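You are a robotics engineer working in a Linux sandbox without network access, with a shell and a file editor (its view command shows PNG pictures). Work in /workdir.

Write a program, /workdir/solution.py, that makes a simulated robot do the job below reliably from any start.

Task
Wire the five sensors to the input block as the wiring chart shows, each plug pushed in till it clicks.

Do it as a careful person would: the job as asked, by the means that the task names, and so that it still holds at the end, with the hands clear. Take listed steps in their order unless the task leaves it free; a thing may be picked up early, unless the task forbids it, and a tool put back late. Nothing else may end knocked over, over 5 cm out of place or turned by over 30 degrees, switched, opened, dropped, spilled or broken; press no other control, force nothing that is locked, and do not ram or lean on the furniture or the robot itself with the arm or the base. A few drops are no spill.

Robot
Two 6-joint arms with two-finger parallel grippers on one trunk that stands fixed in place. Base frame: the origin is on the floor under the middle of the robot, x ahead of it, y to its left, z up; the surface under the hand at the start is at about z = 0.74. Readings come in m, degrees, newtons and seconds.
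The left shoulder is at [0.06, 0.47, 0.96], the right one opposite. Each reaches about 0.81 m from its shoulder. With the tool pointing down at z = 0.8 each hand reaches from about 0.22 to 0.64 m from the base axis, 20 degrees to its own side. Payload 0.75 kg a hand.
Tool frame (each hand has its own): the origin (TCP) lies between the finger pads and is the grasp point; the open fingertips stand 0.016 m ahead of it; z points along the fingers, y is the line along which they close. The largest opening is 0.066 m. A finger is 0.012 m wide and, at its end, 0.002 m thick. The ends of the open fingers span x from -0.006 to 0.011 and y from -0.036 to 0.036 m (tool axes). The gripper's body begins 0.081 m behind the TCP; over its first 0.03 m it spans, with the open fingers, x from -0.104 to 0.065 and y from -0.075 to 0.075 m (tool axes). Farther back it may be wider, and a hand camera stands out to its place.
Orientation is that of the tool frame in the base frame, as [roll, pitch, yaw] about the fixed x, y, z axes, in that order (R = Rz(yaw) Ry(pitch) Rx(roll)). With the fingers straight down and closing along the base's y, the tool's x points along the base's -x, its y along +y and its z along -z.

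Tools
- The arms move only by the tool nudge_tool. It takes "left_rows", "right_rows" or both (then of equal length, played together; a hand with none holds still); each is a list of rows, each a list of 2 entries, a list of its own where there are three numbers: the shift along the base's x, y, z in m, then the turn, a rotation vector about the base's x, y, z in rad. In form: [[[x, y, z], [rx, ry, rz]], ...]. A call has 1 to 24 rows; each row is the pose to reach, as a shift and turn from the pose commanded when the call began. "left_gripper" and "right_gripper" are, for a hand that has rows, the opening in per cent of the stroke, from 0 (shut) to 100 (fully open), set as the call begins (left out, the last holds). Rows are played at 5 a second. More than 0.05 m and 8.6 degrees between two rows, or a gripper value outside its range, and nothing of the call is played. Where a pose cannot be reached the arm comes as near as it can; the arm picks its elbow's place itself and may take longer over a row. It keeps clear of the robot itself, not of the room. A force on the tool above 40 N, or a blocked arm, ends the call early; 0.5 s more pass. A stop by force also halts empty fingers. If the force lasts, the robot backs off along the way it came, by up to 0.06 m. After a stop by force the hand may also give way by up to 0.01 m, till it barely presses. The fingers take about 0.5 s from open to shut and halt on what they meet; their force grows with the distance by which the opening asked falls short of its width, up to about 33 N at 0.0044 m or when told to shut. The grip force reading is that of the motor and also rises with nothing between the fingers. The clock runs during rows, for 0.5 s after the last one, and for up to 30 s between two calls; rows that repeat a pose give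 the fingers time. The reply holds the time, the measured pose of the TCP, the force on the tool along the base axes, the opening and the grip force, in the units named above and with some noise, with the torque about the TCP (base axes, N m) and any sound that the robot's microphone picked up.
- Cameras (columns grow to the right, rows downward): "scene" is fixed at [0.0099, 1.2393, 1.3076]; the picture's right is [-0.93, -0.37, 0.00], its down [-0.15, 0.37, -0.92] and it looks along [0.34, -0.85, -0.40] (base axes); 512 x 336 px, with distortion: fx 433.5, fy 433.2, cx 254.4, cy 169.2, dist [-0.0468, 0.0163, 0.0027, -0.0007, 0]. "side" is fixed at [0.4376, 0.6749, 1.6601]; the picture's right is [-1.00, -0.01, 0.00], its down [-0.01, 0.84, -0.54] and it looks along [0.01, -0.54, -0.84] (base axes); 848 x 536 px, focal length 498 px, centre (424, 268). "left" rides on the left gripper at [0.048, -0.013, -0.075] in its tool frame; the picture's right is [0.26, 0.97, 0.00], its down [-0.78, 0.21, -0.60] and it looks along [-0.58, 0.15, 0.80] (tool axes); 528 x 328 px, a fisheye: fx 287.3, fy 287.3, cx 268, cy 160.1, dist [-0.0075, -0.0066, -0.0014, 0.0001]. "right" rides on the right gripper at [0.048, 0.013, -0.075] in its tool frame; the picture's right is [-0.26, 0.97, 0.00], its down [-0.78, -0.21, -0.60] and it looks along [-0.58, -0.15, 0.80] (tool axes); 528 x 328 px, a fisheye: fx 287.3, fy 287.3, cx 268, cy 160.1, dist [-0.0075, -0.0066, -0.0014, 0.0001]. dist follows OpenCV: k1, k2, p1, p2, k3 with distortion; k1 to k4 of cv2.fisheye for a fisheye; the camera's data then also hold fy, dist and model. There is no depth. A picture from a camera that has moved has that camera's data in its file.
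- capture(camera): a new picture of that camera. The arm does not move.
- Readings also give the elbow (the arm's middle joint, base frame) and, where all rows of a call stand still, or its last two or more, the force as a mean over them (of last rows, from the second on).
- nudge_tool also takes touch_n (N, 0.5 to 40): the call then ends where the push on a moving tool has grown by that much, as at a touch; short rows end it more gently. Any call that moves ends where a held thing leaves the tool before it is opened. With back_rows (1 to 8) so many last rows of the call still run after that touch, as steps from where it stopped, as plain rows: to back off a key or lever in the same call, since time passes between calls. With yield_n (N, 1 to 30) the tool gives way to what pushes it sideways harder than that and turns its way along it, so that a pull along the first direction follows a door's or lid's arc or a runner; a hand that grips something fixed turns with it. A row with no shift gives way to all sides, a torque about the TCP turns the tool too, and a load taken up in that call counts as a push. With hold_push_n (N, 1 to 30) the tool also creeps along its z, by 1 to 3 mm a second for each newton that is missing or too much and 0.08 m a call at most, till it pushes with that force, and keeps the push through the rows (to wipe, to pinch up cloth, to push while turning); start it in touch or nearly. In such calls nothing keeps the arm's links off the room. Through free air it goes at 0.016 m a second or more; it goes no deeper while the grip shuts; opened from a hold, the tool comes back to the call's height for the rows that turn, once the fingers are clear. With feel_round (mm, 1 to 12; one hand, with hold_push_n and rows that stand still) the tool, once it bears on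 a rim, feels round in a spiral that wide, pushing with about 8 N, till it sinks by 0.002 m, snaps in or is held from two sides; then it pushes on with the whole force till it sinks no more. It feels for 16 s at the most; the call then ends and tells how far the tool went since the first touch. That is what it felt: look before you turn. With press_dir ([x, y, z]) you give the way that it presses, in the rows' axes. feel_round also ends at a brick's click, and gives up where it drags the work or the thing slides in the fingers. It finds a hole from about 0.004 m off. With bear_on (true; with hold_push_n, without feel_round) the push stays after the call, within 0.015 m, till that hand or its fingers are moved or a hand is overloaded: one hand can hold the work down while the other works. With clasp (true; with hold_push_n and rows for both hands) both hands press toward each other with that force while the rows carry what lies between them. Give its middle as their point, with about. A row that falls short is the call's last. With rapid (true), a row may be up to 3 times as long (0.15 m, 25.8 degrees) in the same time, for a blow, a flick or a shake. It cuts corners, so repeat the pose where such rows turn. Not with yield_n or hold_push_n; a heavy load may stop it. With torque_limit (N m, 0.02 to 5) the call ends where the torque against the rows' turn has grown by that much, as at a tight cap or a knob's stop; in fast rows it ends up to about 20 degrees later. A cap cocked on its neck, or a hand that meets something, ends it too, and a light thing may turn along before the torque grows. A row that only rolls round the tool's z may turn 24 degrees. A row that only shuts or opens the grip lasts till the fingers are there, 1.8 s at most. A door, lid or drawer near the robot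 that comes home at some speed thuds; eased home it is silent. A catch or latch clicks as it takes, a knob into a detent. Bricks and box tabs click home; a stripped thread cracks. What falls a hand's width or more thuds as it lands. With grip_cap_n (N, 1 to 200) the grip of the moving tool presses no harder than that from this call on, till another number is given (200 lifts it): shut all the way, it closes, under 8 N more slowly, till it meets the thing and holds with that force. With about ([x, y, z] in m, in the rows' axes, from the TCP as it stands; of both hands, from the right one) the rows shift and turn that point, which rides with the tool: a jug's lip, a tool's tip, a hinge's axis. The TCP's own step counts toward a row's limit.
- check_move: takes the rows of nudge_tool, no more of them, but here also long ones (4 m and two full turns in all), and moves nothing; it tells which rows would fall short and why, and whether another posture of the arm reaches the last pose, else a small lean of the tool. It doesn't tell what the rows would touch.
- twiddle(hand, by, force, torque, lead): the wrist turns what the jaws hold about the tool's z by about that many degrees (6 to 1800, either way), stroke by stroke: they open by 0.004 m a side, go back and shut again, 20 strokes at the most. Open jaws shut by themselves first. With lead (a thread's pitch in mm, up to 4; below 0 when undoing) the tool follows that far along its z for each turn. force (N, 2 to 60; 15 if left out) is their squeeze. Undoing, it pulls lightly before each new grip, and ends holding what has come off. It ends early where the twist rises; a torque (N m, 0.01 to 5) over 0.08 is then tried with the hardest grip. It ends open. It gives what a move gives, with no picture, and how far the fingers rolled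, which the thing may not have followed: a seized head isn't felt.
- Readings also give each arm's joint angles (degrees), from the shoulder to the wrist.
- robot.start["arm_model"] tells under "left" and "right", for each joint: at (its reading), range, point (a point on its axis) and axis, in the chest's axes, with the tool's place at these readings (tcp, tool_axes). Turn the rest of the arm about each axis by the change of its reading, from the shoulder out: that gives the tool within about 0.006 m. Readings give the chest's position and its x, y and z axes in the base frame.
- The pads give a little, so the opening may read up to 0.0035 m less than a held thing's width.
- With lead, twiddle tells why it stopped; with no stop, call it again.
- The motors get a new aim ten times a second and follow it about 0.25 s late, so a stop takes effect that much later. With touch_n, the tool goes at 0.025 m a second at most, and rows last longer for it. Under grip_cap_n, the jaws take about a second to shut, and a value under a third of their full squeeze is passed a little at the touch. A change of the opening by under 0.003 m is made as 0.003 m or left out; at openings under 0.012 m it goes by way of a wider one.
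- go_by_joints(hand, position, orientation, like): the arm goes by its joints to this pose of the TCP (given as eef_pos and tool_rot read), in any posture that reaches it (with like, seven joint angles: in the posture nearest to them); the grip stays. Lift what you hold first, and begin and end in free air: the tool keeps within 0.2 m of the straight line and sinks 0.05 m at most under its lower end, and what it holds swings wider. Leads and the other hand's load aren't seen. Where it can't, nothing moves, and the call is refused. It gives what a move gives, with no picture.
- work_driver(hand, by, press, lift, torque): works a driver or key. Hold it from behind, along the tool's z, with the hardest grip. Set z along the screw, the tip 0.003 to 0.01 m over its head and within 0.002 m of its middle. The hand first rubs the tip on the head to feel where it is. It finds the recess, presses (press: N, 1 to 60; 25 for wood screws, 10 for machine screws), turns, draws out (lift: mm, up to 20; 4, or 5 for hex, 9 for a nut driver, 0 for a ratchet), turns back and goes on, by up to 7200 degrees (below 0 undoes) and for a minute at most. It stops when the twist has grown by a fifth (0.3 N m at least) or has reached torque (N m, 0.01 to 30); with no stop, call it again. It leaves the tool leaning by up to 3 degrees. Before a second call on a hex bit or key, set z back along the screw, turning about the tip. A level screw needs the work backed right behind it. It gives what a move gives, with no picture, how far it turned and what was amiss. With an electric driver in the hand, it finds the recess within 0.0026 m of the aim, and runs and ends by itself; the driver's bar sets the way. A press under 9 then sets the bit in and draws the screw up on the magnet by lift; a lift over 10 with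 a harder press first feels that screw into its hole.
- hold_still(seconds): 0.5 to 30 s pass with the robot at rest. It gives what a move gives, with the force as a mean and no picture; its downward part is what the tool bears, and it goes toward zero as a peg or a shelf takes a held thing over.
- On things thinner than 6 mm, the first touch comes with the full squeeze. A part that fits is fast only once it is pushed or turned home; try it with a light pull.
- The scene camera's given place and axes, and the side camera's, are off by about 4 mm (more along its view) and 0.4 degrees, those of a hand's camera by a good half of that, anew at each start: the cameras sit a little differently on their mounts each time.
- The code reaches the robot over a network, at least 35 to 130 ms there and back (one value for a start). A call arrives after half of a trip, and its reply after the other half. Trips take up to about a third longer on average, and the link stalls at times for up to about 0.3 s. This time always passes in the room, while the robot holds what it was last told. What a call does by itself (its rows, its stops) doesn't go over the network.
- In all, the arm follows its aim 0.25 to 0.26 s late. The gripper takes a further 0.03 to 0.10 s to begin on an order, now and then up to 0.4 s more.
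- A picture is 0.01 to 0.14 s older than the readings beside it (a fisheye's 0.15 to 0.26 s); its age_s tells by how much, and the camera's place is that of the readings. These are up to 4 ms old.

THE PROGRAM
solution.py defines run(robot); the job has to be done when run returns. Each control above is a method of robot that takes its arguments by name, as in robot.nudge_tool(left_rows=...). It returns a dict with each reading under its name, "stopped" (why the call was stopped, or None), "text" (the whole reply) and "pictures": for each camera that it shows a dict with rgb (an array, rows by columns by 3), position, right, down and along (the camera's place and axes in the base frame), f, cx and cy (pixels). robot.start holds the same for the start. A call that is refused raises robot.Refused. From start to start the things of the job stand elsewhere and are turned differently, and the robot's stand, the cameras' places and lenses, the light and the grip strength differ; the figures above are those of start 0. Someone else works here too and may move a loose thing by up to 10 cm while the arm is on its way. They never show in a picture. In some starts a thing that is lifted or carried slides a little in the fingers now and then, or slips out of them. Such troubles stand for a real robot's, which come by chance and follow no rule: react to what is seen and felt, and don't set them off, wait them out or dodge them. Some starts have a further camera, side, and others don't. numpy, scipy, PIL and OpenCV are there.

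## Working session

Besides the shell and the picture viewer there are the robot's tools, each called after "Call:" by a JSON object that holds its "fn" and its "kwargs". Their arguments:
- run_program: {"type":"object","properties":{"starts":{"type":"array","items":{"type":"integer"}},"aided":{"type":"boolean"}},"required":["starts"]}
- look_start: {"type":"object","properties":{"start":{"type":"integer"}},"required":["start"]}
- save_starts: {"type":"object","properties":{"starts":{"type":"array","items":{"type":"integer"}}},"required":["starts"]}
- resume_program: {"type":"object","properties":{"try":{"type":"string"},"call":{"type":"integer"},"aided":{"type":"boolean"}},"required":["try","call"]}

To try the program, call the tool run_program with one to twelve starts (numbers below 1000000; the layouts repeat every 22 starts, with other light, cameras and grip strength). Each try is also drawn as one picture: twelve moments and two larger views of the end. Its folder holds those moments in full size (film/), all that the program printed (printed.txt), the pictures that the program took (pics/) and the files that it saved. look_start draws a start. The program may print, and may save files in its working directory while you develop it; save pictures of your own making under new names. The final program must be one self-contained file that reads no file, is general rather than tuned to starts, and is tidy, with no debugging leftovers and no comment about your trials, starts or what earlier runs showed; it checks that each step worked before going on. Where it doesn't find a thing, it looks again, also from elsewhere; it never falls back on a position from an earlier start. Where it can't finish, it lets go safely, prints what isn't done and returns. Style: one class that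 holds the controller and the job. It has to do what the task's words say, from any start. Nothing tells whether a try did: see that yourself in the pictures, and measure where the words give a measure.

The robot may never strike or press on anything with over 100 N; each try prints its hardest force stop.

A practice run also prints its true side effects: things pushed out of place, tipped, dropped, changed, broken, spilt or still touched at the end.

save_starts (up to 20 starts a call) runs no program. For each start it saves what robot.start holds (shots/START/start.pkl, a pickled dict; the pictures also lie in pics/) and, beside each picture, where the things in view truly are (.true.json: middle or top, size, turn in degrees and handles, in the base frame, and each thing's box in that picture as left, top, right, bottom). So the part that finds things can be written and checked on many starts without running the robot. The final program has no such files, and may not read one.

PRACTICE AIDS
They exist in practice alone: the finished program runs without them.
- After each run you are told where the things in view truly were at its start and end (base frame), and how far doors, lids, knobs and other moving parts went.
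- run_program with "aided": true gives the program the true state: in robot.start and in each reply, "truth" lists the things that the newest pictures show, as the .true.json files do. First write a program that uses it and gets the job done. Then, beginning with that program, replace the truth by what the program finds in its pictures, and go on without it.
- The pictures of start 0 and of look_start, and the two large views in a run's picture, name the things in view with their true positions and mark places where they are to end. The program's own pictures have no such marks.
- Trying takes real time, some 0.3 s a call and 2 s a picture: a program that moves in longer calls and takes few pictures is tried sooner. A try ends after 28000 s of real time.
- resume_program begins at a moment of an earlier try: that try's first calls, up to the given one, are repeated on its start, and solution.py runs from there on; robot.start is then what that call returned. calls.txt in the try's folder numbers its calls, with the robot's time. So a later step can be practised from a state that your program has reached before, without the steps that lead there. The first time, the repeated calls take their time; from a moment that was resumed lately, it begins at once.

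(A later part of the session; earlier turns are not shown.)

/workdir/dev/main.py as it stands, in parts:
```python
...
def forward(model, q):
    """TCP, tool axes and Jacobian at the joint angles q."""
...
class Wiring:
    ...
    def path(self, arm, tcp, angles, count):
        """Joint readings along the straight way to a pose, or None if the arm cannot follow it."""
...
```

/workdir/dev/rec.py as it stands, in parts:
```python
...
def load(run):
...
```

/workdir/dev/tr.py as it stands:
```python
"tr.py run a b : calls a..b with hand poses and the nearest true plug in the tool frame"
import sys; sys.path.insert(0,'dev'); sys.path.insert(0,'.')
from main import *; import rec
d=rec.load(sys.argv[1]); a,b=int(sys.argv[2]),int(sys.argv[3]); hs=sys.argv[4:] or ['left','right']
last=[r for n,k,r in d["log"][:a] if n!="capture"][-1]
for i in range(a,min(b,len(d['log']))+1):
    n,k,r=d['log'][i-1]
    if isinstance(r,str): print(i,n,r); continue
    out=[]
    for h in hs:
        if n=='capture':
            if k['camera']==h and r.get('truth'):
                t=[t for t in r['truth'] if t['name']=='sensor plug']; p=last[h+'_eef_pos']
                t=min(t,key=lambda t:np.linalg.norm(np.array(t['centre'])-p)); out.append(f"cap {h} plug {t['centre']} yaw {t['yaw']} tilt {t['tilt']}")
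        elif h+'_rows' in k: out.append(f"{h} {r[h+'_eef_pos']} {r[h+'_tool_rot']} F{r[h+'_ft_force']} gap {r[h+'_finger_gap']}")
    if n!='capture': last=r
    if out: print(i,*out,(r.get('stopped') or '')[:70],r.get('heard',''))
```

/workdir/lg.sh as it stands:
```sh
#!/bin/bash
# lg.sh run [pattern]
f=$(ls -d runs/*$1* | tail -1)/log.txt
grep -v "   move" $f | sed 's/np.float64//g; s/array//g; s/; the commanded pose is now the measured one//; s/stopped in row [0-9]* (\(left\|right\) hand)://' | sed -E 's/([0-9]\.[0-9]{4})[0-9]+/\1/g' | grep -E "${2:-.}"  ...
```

Call:
{"fn": "run_program", "kwargs": {"starts": [2,3,4,7,8,10], "aided": true}}

```text
start 2: the program ran to its end; ended at 1233 s after 889 calls; force stops 4, the hardest at 40 N; side effects: sw lead2 a on the floor; picture: runs/011_start2/film.png
truly, at the start (base frame, m): sensor lead middle [0.313, 0.132, 0.743]; sensor plug middle [0.298, 0.466, 0.747], turned 1.0 degrees; sensor plug middle [0.352, -0.198, 0.747], turned -162.0 degrees; sensor lead middle [0.345, 0.188, 0.743]; sensor plug middle [0.334, 0.522, 0.747], turned -177.0 degrees; sensor plug middle [0.357, -0.147, 0.747], turned -178.0 degrees; sensor lead middle [0.287, -0.01, 0.743]; sensor plug middle [0.278, 0.324, 0.746], turned -3.0 degrees; sensor plug middle [0.294, -0.344, 0.746], turned -179.0 degrees; sensor lead middle [0.391, 0.132, 0.743]; sensor plug middle [0.377, 0.466, 0.747], turned 2.0 degrees; sensor plug middle [0.404, -0.203, 0.747], turned -177.0 degrees; sensor lead middle [0.377, -0.001, 0.743]; sensor plug middle [0.358, 0.333, 0.747], turned -176.0 degrees; sensor plug middle [0.397, -0.336, 0.747], turned -176.0 degrees; wiring chart middle [0.728, 0.125, 0.873], turned -78.0 degrees
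truly, at the end (base frame, m): sensor lead middle [0.439, -0.056, 0.751]; sensor plug middle [0.498, 0.241, 0.79], turned 89.0 degrees; sensor plug middle [0.41, -0.387, 0.746], turned -2.0 degrees; sensor lead middle [0.412, 0.11, 0.75]; sensor plug middle [0.498, 0.397, 0.79], turned 92.0 degrees; sensor plug middle [0.303, -0.194, 0.747], turned -3.0 degrees; sensor lead middle [0.178, -0.283, 0.019]; sensor plug middle [0.231, -0.259, 0.006], turned 17.0 degrees; sensor lead middle [0.434, 0.175, 0.744]; sensor plug middle [0.497, 0.457, 0.774], turned -6.0 degrees; sensor plug middle [0.32, -0.127, 0.746], turned 162.0 degrees; sensor lead middle [0.373, 0.414, 0.742]; sensor plug middle [0.429, 0.735, 0.745], turned 137.0 degrees; sensor plug middle [0.388, 0.082, 0.747], turned -174.0 degrees; wiring chart middle [0.728, 0.125, 0.873], turned -78.0 degrees
Traceback (most recent call last):
  File "solution.py", line 15, in run
    try: w.work()
         ~~~~~~^^
  File "/workdir/dev/main.py", line 965, in work
    self.wire({'left': sensor, 'right': inputs[sensor]}, len(SENSORS) - done)
    ~~~~~~~~~^^^^^^^^^^^^^^^^^^^^^^^^^^^^^^^^^^^^^^^^^^^^^^^^^^^^^^^^^^^^^^^^
  File "/workdir/dev/main.py", line 941, in wire
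    self.take_lead(slots, wanted)
    ~~~~~~~~~~~~~~^^^^^^^^^^^^^^^
  File "/workdir/dev/main.py", line 892, in take_lead
    raise RuntimeError('no lead could be taken by both ends')
RuntimeError: no lead could be taken by both ends

start 3: the program ran to its end; ended at 626 s after 478 calls; force stops 0; side effects: none; picture: runs/011_start3/film.png
truly, at the start (base frame, m): sensor lead middle [0.348, -0.031, 0.743]; sensor plug middle [0.339, 0.303, 0.747], turned 1.0 degrees; sensor plug middle [0.357, -0.366, 0.747], turned -177.0 degrees; sensor lead middle [0.386, 0.053, 0.743]; sensor plug middle [0.394, 0.387, 0.746], turned -178.0 degrees; sensor plug middle [0.386, -0.28, 0.746], turned 5.0 degrees; sensor lead middle [0.374, -0.032, 0.743]; sensor plug middle [0.374, 0.3, 0.747], turned -177.0 degrees; sensor plug middle [0.412, -0.361, 0.747], turned -175.0 degrees; sensor lead middle [0.463, -0.071, 0.743]; sensor plug middle [0.476, 0.264, 0.747], turned -3.0 degrees; sensor plug middle [0.449, -0.405, 0.747], turned 178.0 degrees; sensor lead middle [0.508, -0.01, 0.743]; sensor plug middle [0.532, 0.324, 0.747], turned 177.0 degrees; sensor plug middle [0.485, -0.344, 0.747], turned 176.0 degrees
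truly, at the end (base frame, m): sensor lead middle [0.347, -0.031, 0.743]; sensor plug middle [0.339, 0.303, 0.747], turned 2.0 degrees; sensor plug middle [0.357, -0.366, 0.747], turned -178.0 degrees; sensor lead middle [0.378, 0.053, 0.743]; sensor plug middle [0.394, 0.387, 0.746], turned -178.0 degrees; sensor plug middle [0.386, -0.28, 0.746], turned 4.0 degrees; sensor lead middle [0.374, -0.032, 0.743]; sensor plug middle [0.375, 0.3, 0.747], turned -179.0 degrees; sensor plug middle [0.412, -0.361, 0.747], turned -175.0 degrees; sensor lead middle [0.408, 0.023, 0.761]; sensor plug middle [0.55, 0.195, 0.79], turned -72.0 degrees; sensor plug middle [0.55, -0.15, 0.79], turned -30.0 degrees; sensor lead middle [0.486, 0.102, 0.75]; sensor plug middle [0.45, 0.426, 0.747], turned -18.0 degrees; sensor plug middle [0.547, -0.192, 0.789], turned -100.0 degrees; setting disc middle [0.477, 0.795, 0.746], turned -90.0 degrees
Traceback (most recent call last):
  File "solution.py", line 15, in run
    try: w.work()
         ~~~~~~^^
  File "/workdir/dev/main.py", line 965, in work
    self.wire({'left': sensor, 'right': inputs[sensor]}, len(SENSORS) - done)
    ~~~~~~~~~^^^^^^^^^^^^^^^^^^^^^^^^^^^^^^^^^^^^^^^^^^^^^^^^^^^^^^^^^^^^^^^^
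  File "/workdir/dev/main.py", line 941, in wire
    self.take_lead(slots, wanted)
    ~~~~~~~~~~~~~~^^^^^^^^^^^^^^^
  File "/workdir/dev/main.py", line 892, in take_lead
    raise RuntimeError('no lead could be taken by both ends')
RuntimeError: no lead could be taken by both ends

start 4: the program ran to its end; ended at 672 s after 447 calls; force stops 1, the hardest at 40 N; side effects: none; picture: runs/011_start4/film.png
truly, at the start (base frame, m): sensor lead middle [0.298, 0.085, 0.743]; sensor plug middle [0.299, 0.42, 0.747], turned 0.0 degrees; sensor plug middle [0.297, -0.249, 0.747], turned -179.0 degrees; sensor lead middle [0.343, 0.125, 0.743]; sensor plug middle [0.334, 0.46, 0.747], turned -178.0 degrees; sensor plug middle [0.354, -0.21, 0.747], turned -178.0 degrees; sensor lead middle [0.461, -0.032, 0.743]; sensor plug middle [0.476, 0.302, 0.747], turned 180.0 degrees; sensor plug middle [0.444, -0.367, 0.747], turned 177.0 degrees; sensor lead middle [0.397, 0.101, 0.744]; sensor plug middle [0.407, 0.43, 0.746], turned 2.0 degrees; sensor plug middle [0.436, -0.226, 0.748], turned -161.0 degrees; sensor lead middle [0.417, 0.035, 0.743]; sensor plug middle [0.442, 0.368, 0.746], turned 176.0 degrees; sensor plug middle [0.396, -0.295, 0.746], turned -16.0 degrees
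truly, at the end (base frame, m): sensor lead middle [0.297, 0.085, 0.743]; sensor plug middle [0.299, 0.42, 0.747], turned 0.0 degrees; sensor plug middle [0.297, -0.249, 0.747], turned 180.0 degrees; sensor lead middle [0.343, 0.125, 0.743]; sensor plug middle [0.334, 0.46, 0.747], turned -178.0 degrees; sensor plug middle [0.354, -0.21, 0.747], turned -178.0 degrees; sensor lead middle [0.408, -0.215, 0.75]; sensor plug middle [0.495, 0.097, 0.749], turned -48.0 degrees; sensor plug middle [0.442, -0.53, 0.746], turned -141.0 degrees; sensor lead middle [0.442, 0.098, 0.76]; sensor plug middle [0.5, 0.243, 0.79], turned -90.0 degrees; sensor plug middle [0.499, -0.092, 0.79], turned -92.0 degrees; sensor lead middle [0.455, 0.042, 0.77]; sensor plug middle [0.499, 0.346, 0.79], turned 91.0 degrees; sensor plug middle [0.5, -0.259, 0.789], turned 94.0 degrees; wiring chart middle [0.708, 0.178, 0.873], turned -81.0 degrees

start 7: the program ran to its end; ended at 1551 s after 1034 calls; force stops 7, the hardest at 40 N; side effects: none; picture: runs/011_start7/film.png
truly, at the start (base frame, m): sensor lead middle [0.305, 0.037, 0.743]; sensor plug middle [0.312, 0.371, 0.747], turned -1.0 degrees; sensor plug middle [0.298, -0.298, 0.747], turned 180.0 degrees; sensor lead middle [0.345, 0.169, 0.743]; sensor plug middle [0.35, 0.504, 0.747], turned 180.0 degrees; sensor plug middle [0.342, -0.166, 0.747], turned 179.0 degrees; sensor lead middle [0.487, 0.015, 0.743]; sensor plug middle [0.476, 0.347, 0.747], turned 2.0 degrees; sensor plug middle [0.478, -0.318, 0.747], turned -180.0 degrees; sensor lead middle [0.467, 0.163, 0.743]; sensor plug middle [0.465, 0.498, 0.747], turned -1.0 degrees; sensor plug middle [0.472, -0.171, 0.747], turned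 -178.0 degrees; sensor lead middle [0.45, 0.096, 0.743]; sensor plug middle [0.441, 0.431, 0.747], turned -177.0 degrees; sensor plug middle [0.46, -0.238, 0.747], turned -178.0 degrees
truly, at the end (base frame, m): sensor lead middle [0.396, 0.134, 0.762]; sensor plug middle [0.499, 0.396, 0.79], turned -85.0 degrees; sensor plug middle [0.5, -0.125, 0.79], turned -94.0 degrees; sensor lead middle [0.401, -0.006, 0.756]; sensor plug middle [0.498, 0.241, 0.789], turned -85.0 degrees; sensor plug middle [0.498, -0.084, 0.789], turned -97.0 degrees; sensor lead middle [0.427, 0.017, 0.766]; sensor plug middle [0.5, 0.293, 0.79], turned 90.0 degrees; sensor plug middle [0.5, -0.21, 0.79], turned -90.0 degrees; sensor lead middle [0.442, 0.445, 0.743]; sensor plug middle [0.437, 0.778, 0.747], turned -2.0 degrees; sensor plug middle [0.414, 0.114, 0.747], turned -11.0 degrees; sensor lead middle [0.412, 0.154, 0.752]; sensor plug middle [0.498, 0.448, 0.79], turned 87.0 degrees; sensor plug middle [0.378, -0.159, 0.748], turned -126.0 degrees

start 8: the program ran to its end; ended at 695 s after 535 calls; force stops 3, the hardest at 40 N; side effects: none; picture: runs/011_start8/film.png
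truly, at the start (base frame, m): sensor lead middle [0.379, -0.041, 0.744]; sensor plug middle [0.367, 0.292, 0.746], turned 1.0 degrees; sensor plug middle [0.391, -0.374, 0.746], turned 176.0 degrees; sensor lead middle [0.383, 0.029, 0.745]; sensor plug middle [0.373, 0.363, 0.746], turned 1.0 degrees; sensor plug middle [0.433, -0.3, 0.746], turned -161.0 degrees; sensor lead middle [0.445, 0.021, 0.743]; sensor plug middle [0.417, 0.354, 0.746], turned 4.0 degrees; sensor plug middle [0.457, -0.31, 0.746], turned 172.0 degrees; sensor lead middle [0.457, 0.103, 0.744]; sensor plug middle [0.436, 0.436, 0.746], turned -177.0 degrees; sensor plug middle [0.494, -0.226, 0.746], turned 12.0 degrees; sensor lead middle [0.522, 0.036, 0.743]; sensor plug middle [0.518, 0.371, 0.747], turned -178.0 degrees; sensor plug middle [0.529, -0.299, 0.747], turned -179.0 degrees
truly, at the end (base frame, m): sensor lead middle [0.36, -0.038, 0.744]; sensor plug middle [0.364, 0.294, 0.746], turned -4.0 degrees; sensor plug middle [0.392, -0.37, 0.746], turned 180.0 degrees; sensor lead middle [0.365, 0.031, 0.745]; sensor plug middle [0.374, 0.363, 0.746], turned -1.0 degrees; sensor plug middle [0.428, -0.289, 0.746], turned -150.0 degrees; sensor lead middle [0.49, -0.101, 0.751]; sensor plug middle [0.547, 0.191, 0.79], turned -90.0 degrees; sensor plug middle [0.481, -0.43, 0.748], turned -162.0 degrees; sensor lead middle [0.479, 0.136, 0.75]; sensor plug middle [0.55, 0.399, 0.79], turned 89.0 degrees; sensor plug middle [0.488, -0.191, 0.746], turned -7.0 degrees; sensor lead middle [0.486, 0.039, 0.754]; sensor plug middle [0.55, 0.295, 0.79], turned 89.0 degrees; sensor plug middle [0.548, -0.258, 0.748], turned -130.0 degrees
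Traceback (most recent call last):
  File "solution.py", line 15, in run
    try: w.work()
         ~~~~~~^^
  File "/workdir/dev/main.py", line 965, in work
    self.wire({'left': sensor, 'right': inputs[sensor]}, len(SENSORS) - done)
    ~~~~~~~~~^^^^^^^^^^^^^^^^^^^^^^^^^^^^^^^^^^^^^^^^^^^^^^^^^^^^^^^^^^^^^^^^
  File "/workdir/dev/main.py", line 941, in wire
    self.take_lead(slots, wanted)
    ~~~~~~~~~~~~~~^^^^^^^^^^^^^^^
  File "/workdir/dev/main.py", line 892, in take_lead
    raise RuntimeError('no lead could be taken by both ends')
RuntimeError: no lead could be taken by both ends

start 10: the program ran to its end; ended at 550 s after 350 calls; force stops 2, the hardest at 40 N; side effects: none; picture: runs/011_start10/film.png
truly, at the start (base frame, m): sensor lead middle [0.354, -0.117, 0.746]; sensor plug middle [0.317, 0.21, 0.746], turned 6.0 degrees; sensor plug middle [0.387, -0.439, 0.746], turned 166.0 degrees; sensor lead middle [0.354, 0.084, 0.744]; sensor plug middle [0.369, 0.418, 0.746], turned 178.0 degrees; sensor plug middle [0.347, -0.25, 0.746], turned 5.0 degrees; sensor lead middle [0.38, -0.042, 0.743]; sensor plug middle [0.392, 0.292, 0.747], turned 180.0 degrees; sensor plug middle [0.358, -0.375, 0.747], turned 178.0 degrees; sensor lead middle [0.426, 0.069, 0.743]; sensor plug middle [0.45, 0.403, 0.747], turned -4.0 degrees; sensor plug middle [0.401, -0.265, 0.747], turned 177.0 degrees; sensor lead middle [0.461, -0.104, 0.743]; sensor plug middle [0.446, 0.23, 0.747], turned -177.0 degrees; sensor plug middle [0.477, -0.438, 0.747], turned -177.0 degrees
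truly, at the end (base frame, m): sensor lead middle [0.371, -0.006, 0.758]; sensor plug middle [0.5, 0.141, 0.79], turned -89.0 degrees; sensor plug middle [0.5, -0.184, 0.79], turned -91.0 degrees; sensor lead middle [0.394, 0.036, 0.761]; sensor plug middle [0.499, 0.296, 0.79], turned 92.0 degrees; sensor plug middle [0.5, -0.226, 0.79], turned 90.0 degrees; sensor lead middle [0.39, -0.061, 0.76]; sensor plug middle [0.499, 0.193, 0.791], turned 95.0 degrees; sensor plug middle [0.499, -0.31, 0.791], turned -82.0 degrees; sensor lead middle [0.392, 0.098, 0.76]; sensor plug middle [0.5, 0.349, 0.79], turned 89.0 degrees; sensor plug middle [0.5, -0.142, 0.79], turned 90.0 degrees; sensor lead middle [0.375, 0.074, 0.76]; sensor plug middle [0.499, 0.245, 0.79], turned 90.0 degrees; sensor plug middle [0.5, -0.1, 0.79], turned 101.0 degrees
```

```bash
cd /workdir; ./lg.sh 011_start10 "=====|push|FAIL|tug|pick|lowest" 200; echo; ./lg.sh 011_start8 "=====|push|FAIL|tug|lowest" 170 | head -70
```

```text
[35] ===== AIR 1
[45] pick right (([ 0.4792, -0.4395,  0.747 ]), -88, (0.92)) {'cost': (0.0), 'tcp': ([ 0.4791, -0.4373,  0.7572]), 'angles': ((-1.5393), (0.1745), (0.0)), 'opening': (0.024)}
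[50]   lowest -0.0008 gap 0.0126 place [ 0.0006 -0.0004  0.0102]
[59] tug [((0.0311), (0.673))]
[61] pick left (([0.443 , 0.2043, 0.747 ]), 94, (0.84)) {'cost': (1.5625), 'tcp': ([0.4422, 0.2016 , 0.7594]), 'angles': ((1.6342), (0.1745), (-0.2094)), 'opening': (0.0205)}
[66]   lowest -0.0015 gap 0.0122 place [-0.0001  0.0027  0.0122]
[78] push left 2  the force on the tool passed its limit at 40 N (the readings are from after the stop) snap [[0.009, -0.0001, 0.0022]] [-0.0122 -0.0005  0.0008]
[86] push right 0  it sank and bears again, or is held from two sides snap [[0.0051, -0.0003, 0.0002]] [-0.0165 -0.0005 -0.0001]
[89] ===== BEAM 2
[99] pick left (([0.4441, 0.4042, 0.747 ]), 86, (0.92)) {'cost': (0.1406), 'tcp': ([0.4427, 0.4018, 0.7586]), 'angles': ((1.5069), (0.1745), (-0.1047)), 'opening': (0.024)}
[104]   lowest -0.0011 gap 0.0126 place [-0.0013 -0.0008  0.0113]
[111] tug [((0.0282), (0.671))]
[113] pick right (([ 0.4055, -0.2373,  0.747 ]), -91, (0.83)) {'cost': (0.0), 'tcp': ([ 0.4064 , -0.2351,  0.7572]), 'angles': ((-1.5917), (0.1745), (0.0)), 'opening': (0.0222)}
[118]   lowest -0.0012 gap 0.0126 place [ 0.0008 -0.0018  0.0103]
[130] push left 0  it sank and bears again, or is held from two sides snap [[0.0084, -0.0005, 0.0007]] [-0.0137 -0.0011 -0.0008]
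[138] push right 1  it sank and bears again, or is held from two sides snap [[0.0061, -0.0003, 0.0]] [-0.0154  0.0002  0.0002]
[141] ===== SPEED 3
[151] pick right (([ 0.3904, -0.4431,  0.747 ]), -102, (0.91)) {'cost': (0.0), 'tcp': ([ 0.3908, -0.4410,  0.7572]), 'angles': ((-1.7879), (0.1745), (0.0)), 'opening': (0.024)}
[156]   lowest -0.0006 gap 0.0119 place [-0.0007  0.002   0.0104]
[163] tug [((0.0193), (0.67))]
[165] pick left (([0.3117, 0.193 , 0.747 ]), 94, (0.91)) {'cost': (0.0), 'tcp': ([0.3118, 0.1908, 0.7572]), 'angles': ((1.6419), (0.1745), (0.0)), 'opening': (0.024)}
[170]   lowest -0.0014 gap 0.0119 place [ 0.0003 -0.0004  0.0104]
[182] push left 4  it sank and bears again, or is held from two sides snap [[0.0065, -0.0003, -0.0006]] [-0.0142 -0.0007 -0.0003]
[190] push right 2  it sank and bears again, or is held from two sides snap [[0.0098, -0.0013, 0.0016]] [-0.0162  0.0001  0.0004]
[193] ===== GUARD 4
[203] pick left (([0.3627, 0.4195, 0.747 ]), 89, (0.91)) {'cost': (0.0), 'tcp': ([0.3626, 0.4172, 0.7572]), 'angles': ((1.5596), (0.1745), (0.0)), 'opening': (0.024)}
[208]   lowest -0.0011 gap 0.0119 place [0.0002 0.0014 0.0104]
[215] tug [((0.0282), (0.671))]
[217] pick right (([ 0.3504, -0.2231,  0.747 ]), -91, (0.92)) {'cost': (0.0), 'tcp': ([ 0.3504, -0.2209,  0.7572]), 'angles': ((-1.5883), (0.1745), (0.0)), 'opening': (0.024)}
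[222]   lowest -0.0011 gap 0.0119 place [-0.0007  0.0013  0.0106]
[234] push left 1  it sank and bears again, or is held from two sides snap [[0.0073, -0.0004, 0.0003]] [-0.0145 -0.0009  0.0007]
[242] push right 3  it sank and bears again, or is held from two sides snap [[0.0061, 0.0001, 0.0002]] [-0.0159 -0.      0.0002]
[245] ===== DISC 6
[255] pick right (([ 0.3612, -0.3761,  0.747 ]), -93, (0.93)) {'cost': (0.0), 'tcp': ([ 0.3613, -0.3739,  0.7572]), 'angles': ((-1.6309), (0.1745), (0.0)), 'opening': (0.024)}
[260]   lowest -0.0009 gap 0.0126 place [-0.0003  0.0012  0.011 ]
[267] tug []
[280] pick right (([ 0.3596, -0.3765,  0.747 ]), -95, (0.92)) {'cost': (0.0), 'tcp': ([ 0.3598 , -0.3743,  0.7572]), 'angles': ((-1.6623), (0.1745), (0.0)), 'opening': (0.024)}
[285]   lowest -0.0004 gap 0.0126 place [-0.0012  0.0011  0.0104]
[292] tug [((0.0287), (0.672))]
[304] tug []
[310] tug []
[318] tug [((0.0329), (0.67))]
[320] pick left (([0.3897, 0.1761, 0.747 ]), 80, (0.71)) {'cost': (3.5156), 'tcp': ([0.3910, 0.1737, 0.7572]), 'angles': ((1.4043), (0.1745), (0.0)), 'opening': (0.0205)}
[325]   lowest 0.0001 gap 0.0119 place [-0.0002  0.0031  0.0099]
[337] push left 3  it sank and bears again, or is held from two sides snap [[0.0086, -0.0001, 0.0023]] [-0.0134 -0.0006  0.0031]
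[345] push right 5  it sank and bears again, or is held from two sides snap [[0.0084, -0.0006, 0.0034]] [-0.0155 -0.0004  0.0021]

[35] ===== AIR 1
[50]   lowest -0.0011 gap 0.0125 place [-0.0003  0.001   0.0114]
[57] tug [((0.0308), (0.666))]
[64]   lowest -0.002 gap 0.0123 place [ 0.0001 -0.0002  0.013 ]
[76] push left 2  it sank and bears again, or is held from two sides snap [[0.0054, 0.0004, -0.0002]] [-0.0144  0.0006 -0.0009]
[84] push right 0  the force on the tool passed its limit at 40 N (the readings are from after the stop) None [[0.0129, 0.0008, -0.0027]] [-0.0123  0.0022 -0.0034]
[84] FAILED right 0.0118
[89] ===== BEAM 2
[105]   lowest -0.0008 gap 0.012 place [-0.0009 -0.0022  0.0106]
[112] tug [((0.0252), (0.668)), ((0.0091), (0.605))]
[119]   lowest -0.0016 gap 0.0118 place [-0.0017  0.0004  0.0107]
[131] push left 0  it sank and bears again, or is held from two sides snap [[0.0058, 0.0, 0.0001]] [-0.0151  0.0008 -0.0002]
[139] push right 1  the force on the tool passed its limit at 40 N (the readings are from after the stop) None [[0.0032, 0.0046, -0.0087]] [-0.0216  0.0052 -0.01  ]
[139] FAILED right 0.0118
[144] ===== SPEED 3
[160]   lowest -0.0015 gap 0.0118 place [-0.0013 -0.0008  0.0107]
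[167] tug [((0.0255), (0.666))]
[174]   lowest -0.0005 gap 0.0118 place [-0.0007  0.002   0.0102]
[186] push left 4  it sank and bears again, or is held from two sides snap [[0.0059, 0.0, 0.0001]] [-0.0135  0.0002 -0.0007]
[194] push right 2  the force on the tool passed its limit at 40 N (the readings are from after the stop) None [[0.0079, 0.0074, -0.0125]] [-0.0162  0.0084 -0.0134]
[194] FAILED right 0.0118
[199] ===== GUARD 4
[215]   lowest -0.0007 gap 0.0123 place [ 0.0002 -0.0011  0.0103]
[222] tug []
[228] tug []
[234] tug []
[240] tug []
[246] tug []
[252] tug []
[271]   lowest -0.0011 gap 0.0118 place [-0.0013 -0.0014  0.0109]
[278] tug []
[284] tug []
[290] tug []
[296] tug []
[302] tug []
[308] tug []
[327]   lowest -0.0015 gap 0.012 place [0.0005 0.0045 0.0103]
[334] tug []
[340] tug []
[346] tug []
[352] tug []
[358] tug []
[364] tug []
[383]   lowest -0.0013 gap 0.0118 place [-0.0002  0.0026  0.0104]
[390] tug []
[396] tug []
[402] tug []
[408] tug []
[414] tug []
[420] tug []
[439]   lowest -0.0015 gap 0.0118 place [0.0013 0.0022 0.0103]
[446] tug []
[452] tug []
[458] tug []
[464] tug []
[470] tug []
[476] tug []
[495]   lowest -0.0013 gap 0.012 place [-0.0009  0.004   0.0106]
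[502] tug []
[508] tug []
[514] tug []
[520] tug []
[526] tug []
[532] tug []
```

View /workdir/runs/011_start10/film.png

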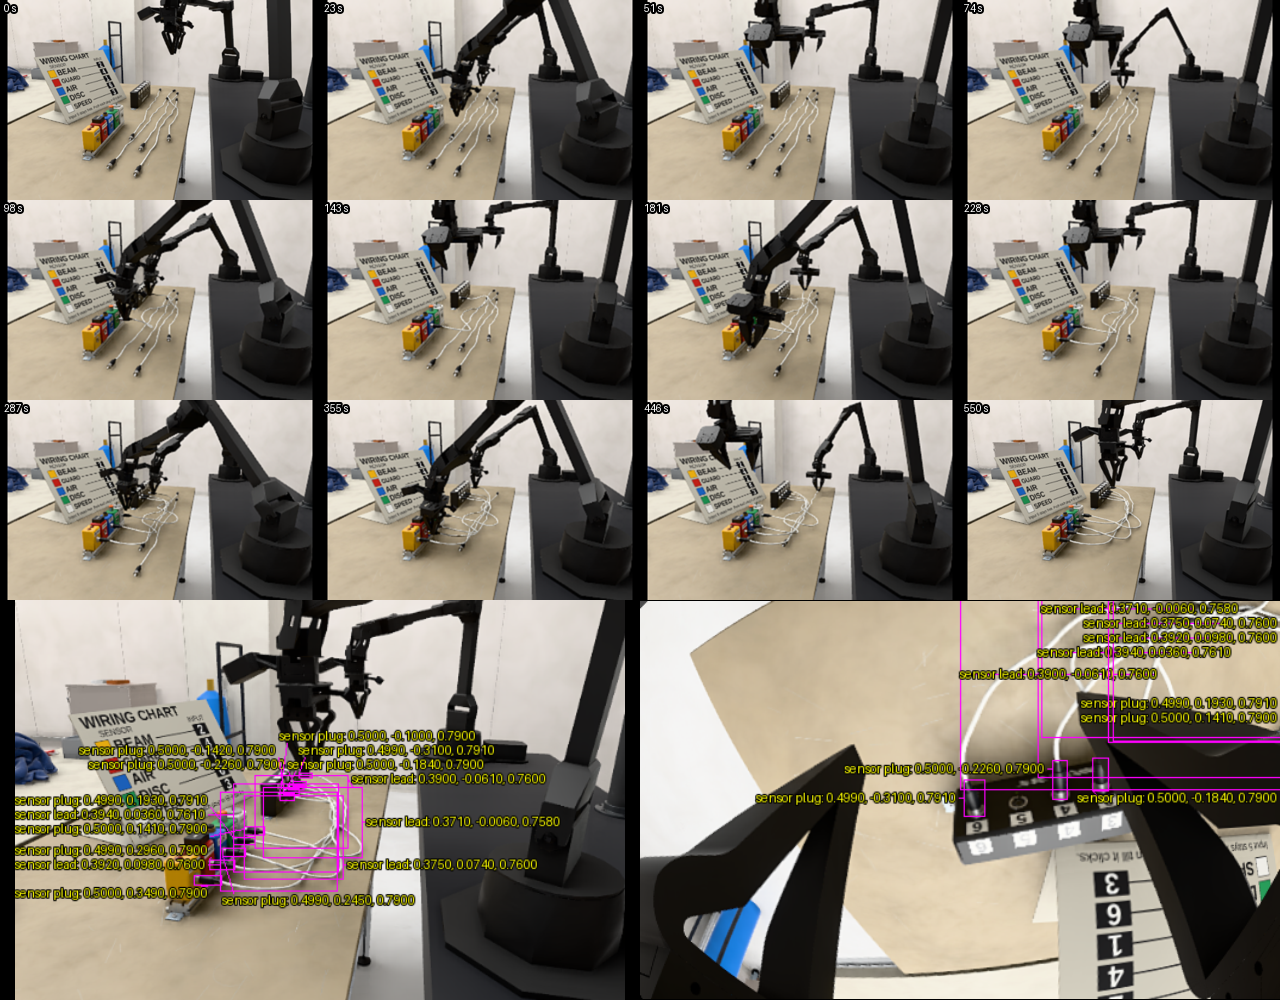

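```bash
cd /workdir; for s in 2 3 4 7; do echo START $s; ./lg.sh 011_start$s "=====|push|FAIL" 170; done; ./lg.sh 011_start8 "^\[(9|1[0-9]|2[0-9])\] right"; python dev/tr.py 011_start8 78 86 right | cut -c1-200;  python dev/tr.py 011_start8 135 140 right | cut -c1-200; python dev/tr.py 011_start8 190 195 right | cut -c1-200
```

```text
START 2
[35] ===== AIR 1
[76] push left 2 None None [[0.0063, 0.0007, 0.0047]] [-0.0187 -0.0025  0.0025]
[76] FAILED left 0.0118
[86] push right 0  the force on the tool passed its limit at 40 N (the readings are from after the stop) None [[0.002, 0.0008, -0.0045]] [-0.0198  0.0024 -0.0085]
[86] FAILED right 0.0118
[91] ===== BEAM 2
[270] push left 0 None None [[0.0034, -0.0006, 0.0026]] [-0.0187  0.0003  0.0035]
[270] FAILED left 0.0125
[279] push right 1  the force on the tool passed its limit at 40 N (the readings are from after the stop) None [[0.0026, 0.0003, -0.0014]] [-0.019   0.0005 -0.0024]
[279] FAILED right 0.0125
[284] ===== SPEED 3
[425] push left 4  it sank and bears again, or is held from two sides snap [[0.0067, -0.0002, 0.0001]] [-0.0151 -0.0003 -0.0007]
[433] push right 2  the force on the tool passed its limit at 40 N (the readings are from after the stop) None [[0.005, -0.0004, -0.0055]] [-0.0201  0.0005 -0.0076]
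[433] FAILED right 0.0119
[438] ===== GUARD 4
[592] push left 1  it sank and bears again, or is held from two sides snap [[0.0061, 0.0001, 0.0003]] [-0.0153  0.0002  0.0005]
[600] push right 3  it sank and bears again, or is held from two sides None [[0.0051, -0.0016, -0.007]] [-0.0195  0.0003 -0.008 ]
[600] FAILED right 0.0118
[605] ===== DISC 6
START 3
[35] ===== AIR 1
[76] push left 2  it sank and bears again, or is held from two sides snap [[0.0053, -0.0001, -0.0002]] [-0.0158 -0.0001 -0.0004]
[84] push right 0  it sank and bears again, or is held from two sides snap [[0.0061, 0.0001, -0.0005]] [-0.0131  0.0001 -0.0008]
[87] ===== BEAM 2
[129] push left 0  it sank and bears again, or is held from two sides None [[0.007, 0.0009, 0.0]] [-0.0188 -0.0002 -0.0013]
[129] FAILED left 0.0119
[139] push right 1  it sank and bears again, or is held from two sides snap [[0.0063, -0.0001, 0.0002]] [-0.0131 -0.0004 -0.0007]
[142] ===== SPEED 3
START 4
[35] ===== AIR 1
[78] push left 2 None None [[0.0072, 0.0011, -0.0039]] [-0.0179 -0.0012 -0.0085]
[78] FAILED left 0.0117
[88] push right 0  the force on the tool passed its limit at 40 N (the readings are from after the stop) None [[0.0052, 0.0004, -0.0005]] [-0.0186  0.0011 -0.0019]
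[88] FAILED right 0.0117
[93] ===== BEAM 2
[136] push left 0  it sank and bears again, or is held from two sides None [[0.0117, 0.0003, 0.0042]] [-0.0144  0.0006 -0.0005]
[136] FAILED left 0.0117
[146] push right 1  it sank and bears again, or is held from two sides snap [[0.0093, -0.0008, 0.0008]] [-0.0169  0.0002 -0.0012]
[149] ===== SPEED 3
[203] push left 4 None None [[0.0043, 0.0025, -0.0078]] [-0.0218  0.0004 -0.0113]
[203] FAILED left 0.0117
[213] push right 2  it sank and bears again, or is held from two sides None [[0.0062, -0.0011, 0.0008]] [-0.0191 -0.0001  0.0001]
[213] FAILED right 0.0117
[218] ===== GUARD 4
[373] push left 1  it sank and bears again, or is held from two sides snap [[0.0103, 0.0011, 0.0007]] [-0.0159  0.0001  0.0004]
[381] push right 3  it sank and bears again, or is held from two sides None [[0.0054, -0.0012, 0.0036]] [-0.0216  0.0018  0.0019]
[381] FAILED right 0.0117
[386] ===== DISC 6
[434] push left 3  it sank and bears again, or is held from two sides snap [[0.0109, 0.0012, 0.0024]] [-0.0149  0.0003  0.0008]
[442] push right 5  it sank and bears again, or is held from two sides snap [[0.0138, -0.0008, 0.0009]] [-0.0127  0.0001 -0.0016]
START 7
[35] ===== AIR 1
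[93] push left 2  it sank and bears again, or is held from two sides snap [[0.0113, -0.001, 0.002]] [-0.0127 -0.0006  0.0001]
[101] push right 0  the force on the tool passed its limit at 40 N (the readings are from after the stop) None [[0.0023, 0.0019, -0.0065]] [-0.0178  0.0031 -0.008 ]
[101] FAILED right 0.0122
[106] ===== BEAM 2
[232] push left 0  it sank and bears again, or is held from two sides snap [[0.0115, 0.0004, 0.0018]] [-0.0116 -0.0004 -0.0012]
[240] push right 1  the force on the tool passed its limit at 40 N (the readings are from after the stop) None [[0.0026, 0.0007, -0.0045]] [-0.0181  0.0015 -0.0059]
[240] FAILED right 0.0122
[245] ===== SPEED 3
[293] push left 4  it sank and bears again, or is held from two sides snap [[0.0094, -0.0004, 0.0002]] [-0.0129 -0.0009  0.0001]
[301] push right 2  the force on the tool passed its limit at 40 N (the readings are from after the stop) snap [[0.007, 0.0004, 0.0006]] [-0.013   0.0006 -0.001 ]
[304] ===== GUARD 4
[451] push left 1  it sank and bears again, or is held from two sides snap [[0.0096, -0.0004, -0.0002]] [-0.0117 -0.0012 -0.0013]
[459] push right 3  the force on the tool passed its limit at 40 N (the readings are from after the stop) snap [[0.0132, -0.0011, 0.0023]] [-0.0097  0.0004  0.0002]
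[462] ===== DISC 6
[1021] push left 3  it sank and bears again, or is held from two sides snap [[0.0079, 0.0, 0.0008]] [-0.0144 -0.0007  0.0005]
[1029] push right 5  it sank and bears again, or is held from two sides snap [[0.0066, -0.0002, 0.0018]] [-0.0137  0.0001  0.0017]
[9] right [-0.0018 -0.0045  0.0022] 0.7987 [ 0.5398 -0.1536 -0.0698]
[12] right 12 0.09 [ 0.5658 -0.1654 -0.0268] [ 0.    0.23  0.15 -2.46  0.46 -0.19]
[15] right 10 0.1 [ 0.5649 -0.164  -0.0225] [ 0.    0.16  0.15 -2.17  0.5  -0.56]
[18] right 10 0.12 [ 0.5644 -0.1613 -0.0065] [-0.    0.25 -0.15 -1.98  0.87 -1.42]
[21] right 8 0.13 [ 0.5644 -0.1611 -0.0061] [ 0.    0.25 -0.15 -1.97  0.87 -1.45]
[24] right 6 0.15 [ 0.5643 -0.1612 -0.0085] [-0.    0.26 -0.18 -1.97  0.91 -1.37]
[27] right 6 0.16 [ 0.5645 -0.1614 -0.0111] [ 0.    0.24 -0.09 -1.99  0.8  -1.24]
80 right [0.5153, -0.0562, 0.8071] [162.3, 9.2, 174.2] F[1.4, 0.5, 2.7] gap 0.0125  
81 right [0.5239, -0.0515, 0.803] [162.5, 8.9, 174.3] F[-10.0, -7.8, 1.4] gap 0.0125  
82 right [0.5345, -0.0523, 0.8026] [162.7, 9.0, 174.7] F[-11.0, -7.9, 0.7] gap 0.0125  
83 cap right plug [0.538, -0.049, 0.789] yaw -92.0 tilt 90  
84 right [0.5504, -0.0496, 0.7997] [165.2, 3.8, 173.9] F[9.0, 6.4, 5.8] gap 0.0118 stopped in row 4 (right hand): the force on the tool passed its limit  
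85 cap right plug [0.545, -0.048, 0.79] yaw -94.0 tilt 90  
86 right [0.4684, -0.0515, 0.7928] [166.1, 3.7, 174.5] F[7.5, 6.8, -3.9] gap 0.0118  
135 right [0.5126, -0.0951, 0.8047] [172.6, 9.5, 175.9] F[1.9, 0.9, 2.7] gap 0.0118  
136 right [0.5237, -0.091, 0.8015] [172.5, 9.6, 176.0] F[1.0, 0.9, 2.1] gap 0.0118  
137 right [0.532, -0.0927, 0.8002] [172.6, 9.8, 176.5] F[-10.0, -7.7, 1.1] gap 0.0118  
138 cap right plug [0.536, -0.092, 0.788] yaw 92.0 tilt 91  
139 right [0.5399, -0.0867, 0.7913] [174.6, 5.3, 178.4] F[9.0, 7.0, -0.9] gap 0.0118 stopped in row 4 (right hand): the force on the tool passed its limit  
140 cap right plug [0.541, -0.087, 0.781] yaw 134.0 tilt 108  
190 right [0.5126, -0.1347, 0.8038] [177.7, 9.8, 177.0] F[0.0, -1.6, 2.8] gap 0.0118  
191 right [0.523, -0.1327, 0.8] [177.7, 10.0, 176.9] F[-9.2, -6.1, 1.5] gap 0.0118  
192 right [0.5326, -0.1323, 0.7992] [177.3, 9.7, 177.5] F[-8.8, -7.2, 0.8] gap 0.0118  
193 cap right plug [0.536, -0.132, 0.787] yaw -89.0 tilt 90  
194 right [0.5453, -0.1248, 0.787] [178.8, 5.0, -179.2] F[9.0, 8.3, -0.5] gap 0.0118 stopped in row 4 (right hand): the force on the tool passed its limit  
195 cap right plug [0.543, -0.125, 0.778] yaw -30.0 tilt 129  
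```

```bash
cd /workdir; cat > dev/ih.py <<'E'
"ih.py run... : list in-hand views with true tilt"
import sys; sys.path.insert(0,'dev'); sys.path.insert(0,'.')
from main import *; import rec
def inhand(run):
    d=rec.load(run); out=[]
    for v in d['views']:
        if not hasattr(v,'tag') or v.held is None: continue
        arm=d['arms'][v.arm]; tcp,axes,_=forward(arm.model,v.q+arm.offset); p=tcp+axes@v.held.place
        t=[t for t in (v.truth or []) if t['name']=='sensor plug']
        v.true=min(t,key=lambda t:np.linalg.norm(np.array(t['centre'])-p)) if t else None
        v.p=p; v.A=arm; v.tcp=tcp; v.tool=axes; v.run=run; out.append(v)
    return out
if __name__=='__main__':
    for run in sys.argv[1:]:
        print(run)
        for side in ('left','right'):
            line=''
            for v in inhand(run):
                if v.arm!=side: continue
                if v.tag=='grasp':
                    if ' ' in line.strip()[8:] and 'lif' in line: print(line)
                    line=f'{side[0]} {v.call:4d} '
                if v.true: line+=f"| {v.tag[:3]} {v.true['tilt']:3d} z{(v.true['centre'][2]-v.p[2])*1e3:4.1f} g{v.gap*1e3:4.1f} "
            if 'lif' in line: print(line)
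E
python dev/ih.py 011_start{2,3,4,7,8,10}
```

```text
011_start2
l   65 | gra  90 z 1.4 g12.6 | lif  90 z 2.4 g12.5 | car  88 z 1.1 g12.5 | soc  90 z 1.5 g12.5 | fai 106 z 2.0 g11.8 
l  259 | gra  90 z 1.1 g12.6 | lif  90 z 1.3 g12.5 | car  88 z 0.7 g12.5 | soc  90 z 1.3 g12.5 | fai  83 z 0.0 g12.5 
l  414 | gra  90 z 0.6 g12.5 | lif  91 z 0.3 g11.8 | car  90 z 1.9 g11.8 | soc  91 z 1.4 g11.8 | sea  91 z 2.2 g11.8 
l  581 | gra  90 z 1.0 g11.8 | lif  90 z 0.8 g11.8 | car  89 z 0.4 g11.8 | soc  90 z 0.5 g11.8 | sea  90 z 1.0 g11.8 
r   51 | gra  90 z 0.9 g12.5 | lif  90 z 0.7 g12.5 | car  90 z 1.9 g12.5 | soc  91 z 1.9 g12.5 | fai 106 z 4.0 g11.8 
r  227 | gra  90 z 0.9 g12.5 | lif  90 z 1.2 g12.5 | car  89 z 1.7 g12.5 | soc  91 z 1.3 g12.5 | fai  94 z 1.9 g12.5 
r  400 | gra  90 z 0.9 g12.6 | lif  90 z 0.2 g12.5 | car  89 z 2.0 g12.5 | soc  91 z 1.6 g12.5 | fai 105 z 3.1 g11.9 
r  567 | gra  90 z 1.3 g12.0 | lif  90 z 1.6 g11.9 | car  89 z 1.8 g11.9 | soc  90 z 1.7 g11.9 | fai 105 z 3.5 g11.8 
011_start3
l   51 | gra  90 z 1.4 g12.4 | lif  90 z 1.5 g12.4 | car  89 z 1.9 g12.4 | soc  90 z 1.7 g12.4 | sea  90 z 1.9 g12.4 
l  118 | gra  90 z 1.5 g12.2 | lif  90 z 1.1 g12.2 | car  88 z 0.9 g12.2 | soc  90 z 1.3 g12.2 | fai  92 z 1.8 g11.9 
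r   65 | gra  90 z 1.0 g12.4 | lif  90 z 1.4 g12.4 | car  88 z 2.4 g12.4 | soc  90 z 1.6 g12.4 | sea  90 z 2.3 g12.4 
r  103 | gra  90 z 1.1 g12.4 | lif  90 z 1.2 g12.4 | car  88 z 2.1 g12.4 | soc  90 z 1.8 g12.4 | sea  90 z 2.2 g12.4 
011_start4
l   67 | gra  90 z-0.9 g11.7 | lif  91 z-1.2 g11.7 | car  88 z-1.5 g11.7 | soc  90 z-1.7 g11.7 | fai 100 z-1.0 g11.7 
l  125 | gra  90 z-0.9 g11.7 | lif  90 z-0.2 g11.7 | car  88 z-0.3 g11.7 | soc  90 z-0.5 g11.7 | fai  95 z 0.0 g11.7 
l  166 | gra  89 z-0.1 g11.7 | lif  88 z-0.1 g11.7 | car  89 z-0.0 g11.7 | soc  88 z-0.2 g11.7 | fai  83 z-0.2 g11.7 
l  348 | gra  90 z-0.6 g11.7 | lif  90 z-0.6 g11.7 | car  89 z-1.4 g11.7 | soc  90 z-1.0 g11.7 | sea  93 z 0.1 g11.7 
l  423 | gra  90 z-0.1 g12.6 | lif  90 z 0.2 g12.6 | car  88 z 0.0 g12.6 | soc  90 z 0.2 g12.6 | sea  90 z 0.7 g11.7 
r   51 | gra  90 z 0.3 g12.6 | lif  90 z-0.3 g12.6 | car  89 z 1.2 g11.9 | soc  91 z 1.4 g11.9 | fai  94 z 1.4 g11.7 
r  111 | gra  88 z 0.6 g12.4 | lif  88 z 0.4 g12.2 | car  87 z 1.4 g11.9 | soc  89 z 1.0 g11.9 | sea  92 z 1.7 g11.7 
r  192 | gra  90 z 0.9 g11.7 | lif  90 z 0.6 g11.7 | car  88 z 0.5 g11.7 | soc  90 z 0.7 g11.7 | fai  91 z 1.4 g11.7 
r  362 | gra  90 z-0.6 g11.7 | lif  90 z-0.8 g11.7 | car  88 z 0.4 g11.7 | soc  90 z 0.6 g11.7 | fai  88 z 0.6 g11.7 
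r  403 | gra  90 z 0.3 g12.4 | lif  90 z-0.3 g12.2 | car  89 z 0.3 g12.2 | soc  90 z-0.0 g12.2 | sea  93 z 2.1 g11.7 
011_start7
l   82 | gra  90 z 0.3 g12.0 | lif  91 z 0.6 g12.0 | car  88 z 0.1 g12.2 | soc  90 z 1.0 g12.0 | sea  90 z 1.4 g12.0 
l  221 | gra  90 z 1.2 g12.6 | lif  90 z 0.7 g12.6 | car  88 z 1.0 g12.6 | soc  90 z 1.2 g12.6 | sea  90 z 2.7 g12.0 
l  268 | gra  90 z 1.5 g12.6 | lif  90 z 2.0 g12.6 | car  89 z 1.3 g12.6 | soc  90 z 0.9 g12.6 | sea  90 z 1.4 g12.0 
l  426 | gra  90 z 1.0 g12.6 | lif  90 z 0.9 g12.6 | car  89 z 1.8 g12.6 | soc  90 z 1.5 g12.6 | sea  91 z 2.8 g12.0 
l 1010 | gra  90 z 0.8 g12.0 | lif  90 z-0.2 g12.0 | car  90 z 0.2 g12.0 | soc  90 z 0.9 g12.0 | sea  90 z 1.0 g12.0 
r   51 | gra  90 z 0.8 g12.6 | lif  90 z 0.3 g12.6 | car  89 z 0.3 g12.6 | soc  91 z 0.7 g12.6 | fai 108 z 2.5 g12.2 
r  201 | gra  90 z 0.7 g12.6 | lif  90 z 0.4 g12.6 | car  88 z 0.6 g12.6 | soc  91 z 0.2 g12.6 | fai 104 z 1.4 g12.2 
r  282 | gra  90 z 0.3 g12.6 | lif  90 z 0.4 g12.6 | car  89 z 0.5 g12.6 | soc  91 z 0.7 g12.6 | sea  92 z 1.5 g12.2 
r  440 | gra  90 z 0.2 g12.6 | lif  90 z 0.4 g12.6 | car  89 z 0.1 g12.6 | soc  90 z 0.9 g12.6 | sea  89 z 1.3 g12.0 
r  942 | gra  90 z 0.5 g12.6 | lif  90 z-0.1 g12.6 | car  89 z 0.8 g12.6 | soc  90 z 1.0 g12.6 | sea  88 z 0.8 g12.6 
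011_start8
l   65 | gra  90 z 2.0 g12.3 | lif  90 z 1.4 g12.3 | car  88 z 2.6 g12.3 | soc  90 z 2.3 g12.3 | sea  90 z 2.4 g12.0 
l  120 | gra  90 z 1.6 g11.8 | lif  90 z 1.3 g11.8 | car  89 z 1.3 g11.8 | soc  90 z 1.6 g11.8 | sea  90 z 1.7 g11.8 
l  161 | gra  90 z 1.5 g11.8 | lif  90 z 0.9 g11.8 | car  89 z 2.0 g11.8 | soc  90 z 2.3 g11.8 | sea  89 z 2.2 g11.8 
r   51 | gra  90 z 1.2 g12.5 | lif  90 z 1.5 g12.5 | car  88 z 1.0 g12.5 | soc  90 z 0.7 g12.5 | fai  90 z 4.9 g11.8 
r  106 | gra  90 z 0.8 g12.0 | lif  91 z-0.1 g11.8 | car  88 z 0.2 g11.8 | soc  91 z 0.3 g11.8 | fai 108 z 2.5 g11.8 
r  175 | gra  90 z-0.5 g11.8 | lif  90 z-0.5 g11.8 | car  88 z-0.7 g11.8 | soc  90 z-0.5 g11.8 | fai 129 z 2.9 g11.8 
011_start10
l   67 | gra  90 z 0.9 g12.2 | lif  90 z 1.0 g12.2 | car  87 z 1.0 g11.9 | soc  90 z 1.3 g11.9 | sea  88 z 1.7 g11.6 
l  105 | gra  90 z 1.2 g12.6 | lif  90 z 0.7 g12.2 | car  88 z 1.2 g12.2 | soc  90 z 1.8 g12.2 | sea  90 z 2.3 g11.9 
l  171 | gra  90 z 1.4 g11.9 | lif  90 z 1.1 g11.9 | car  91 z 1.9 g11.9 | soc  93 z 1.1 g11.9 | sea  90 z 1.8 g11.9 
l  209 | gra  90 z 1.1 g11.9 | lif  90 z 1.1 g11.9 | car  88 z 1.3 g11.9 | soc  90 z 1.2 g11.9 | sea  88 z 1.8 g11.9 
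l  326 | gra  90 z-1.1 g11.9 | lif  90 z-0.3 g11.9 | car  87 z-0.2 g11.9 | soc  90 z-0.3 g11.9 | sea  86 z-0.6 g11.9 
r   51 | gra  90 z 0.8 g12.6 | lif  90 z 0.9 g12.6 | car  89 z 1.3 g12.6 | soc  91 z 1.6 g12.6 | sea  90 z 1.6 g12.6 
r  119 | gra  90 z 1.2 g12.6 | lif  90 z 0.4 g12.6 | car  91 z 1.5 g12.2 | soc  93 z 1.4 g11.9 | sea  90 z 1.3 g11.9 
r  157 | gra  90 z-0.4 g11.9 | lif  90 z-0.9 g11.9 | car  88 z-0.0 g11.9 | soc  90 z 0.6 g11.9 | sea  91 z 1.1 g11.9 
r  223 | gra  90 z 0.1 g11.9 | lif  91 z 0.4 g11.9 | car  89 z 0.1 g11.9 | soc  91 z 0.3 g11.9 | sea  91 z 1.3 g11.9 
r  286 | gra  90 z 0.4 g12.6 | lif  90 z-0.2 g12.6 | car  90 z 0.6 g12.6 | soc  91 z 0.8 g12.6 | sea  87 z 0.4 g11.9 
```

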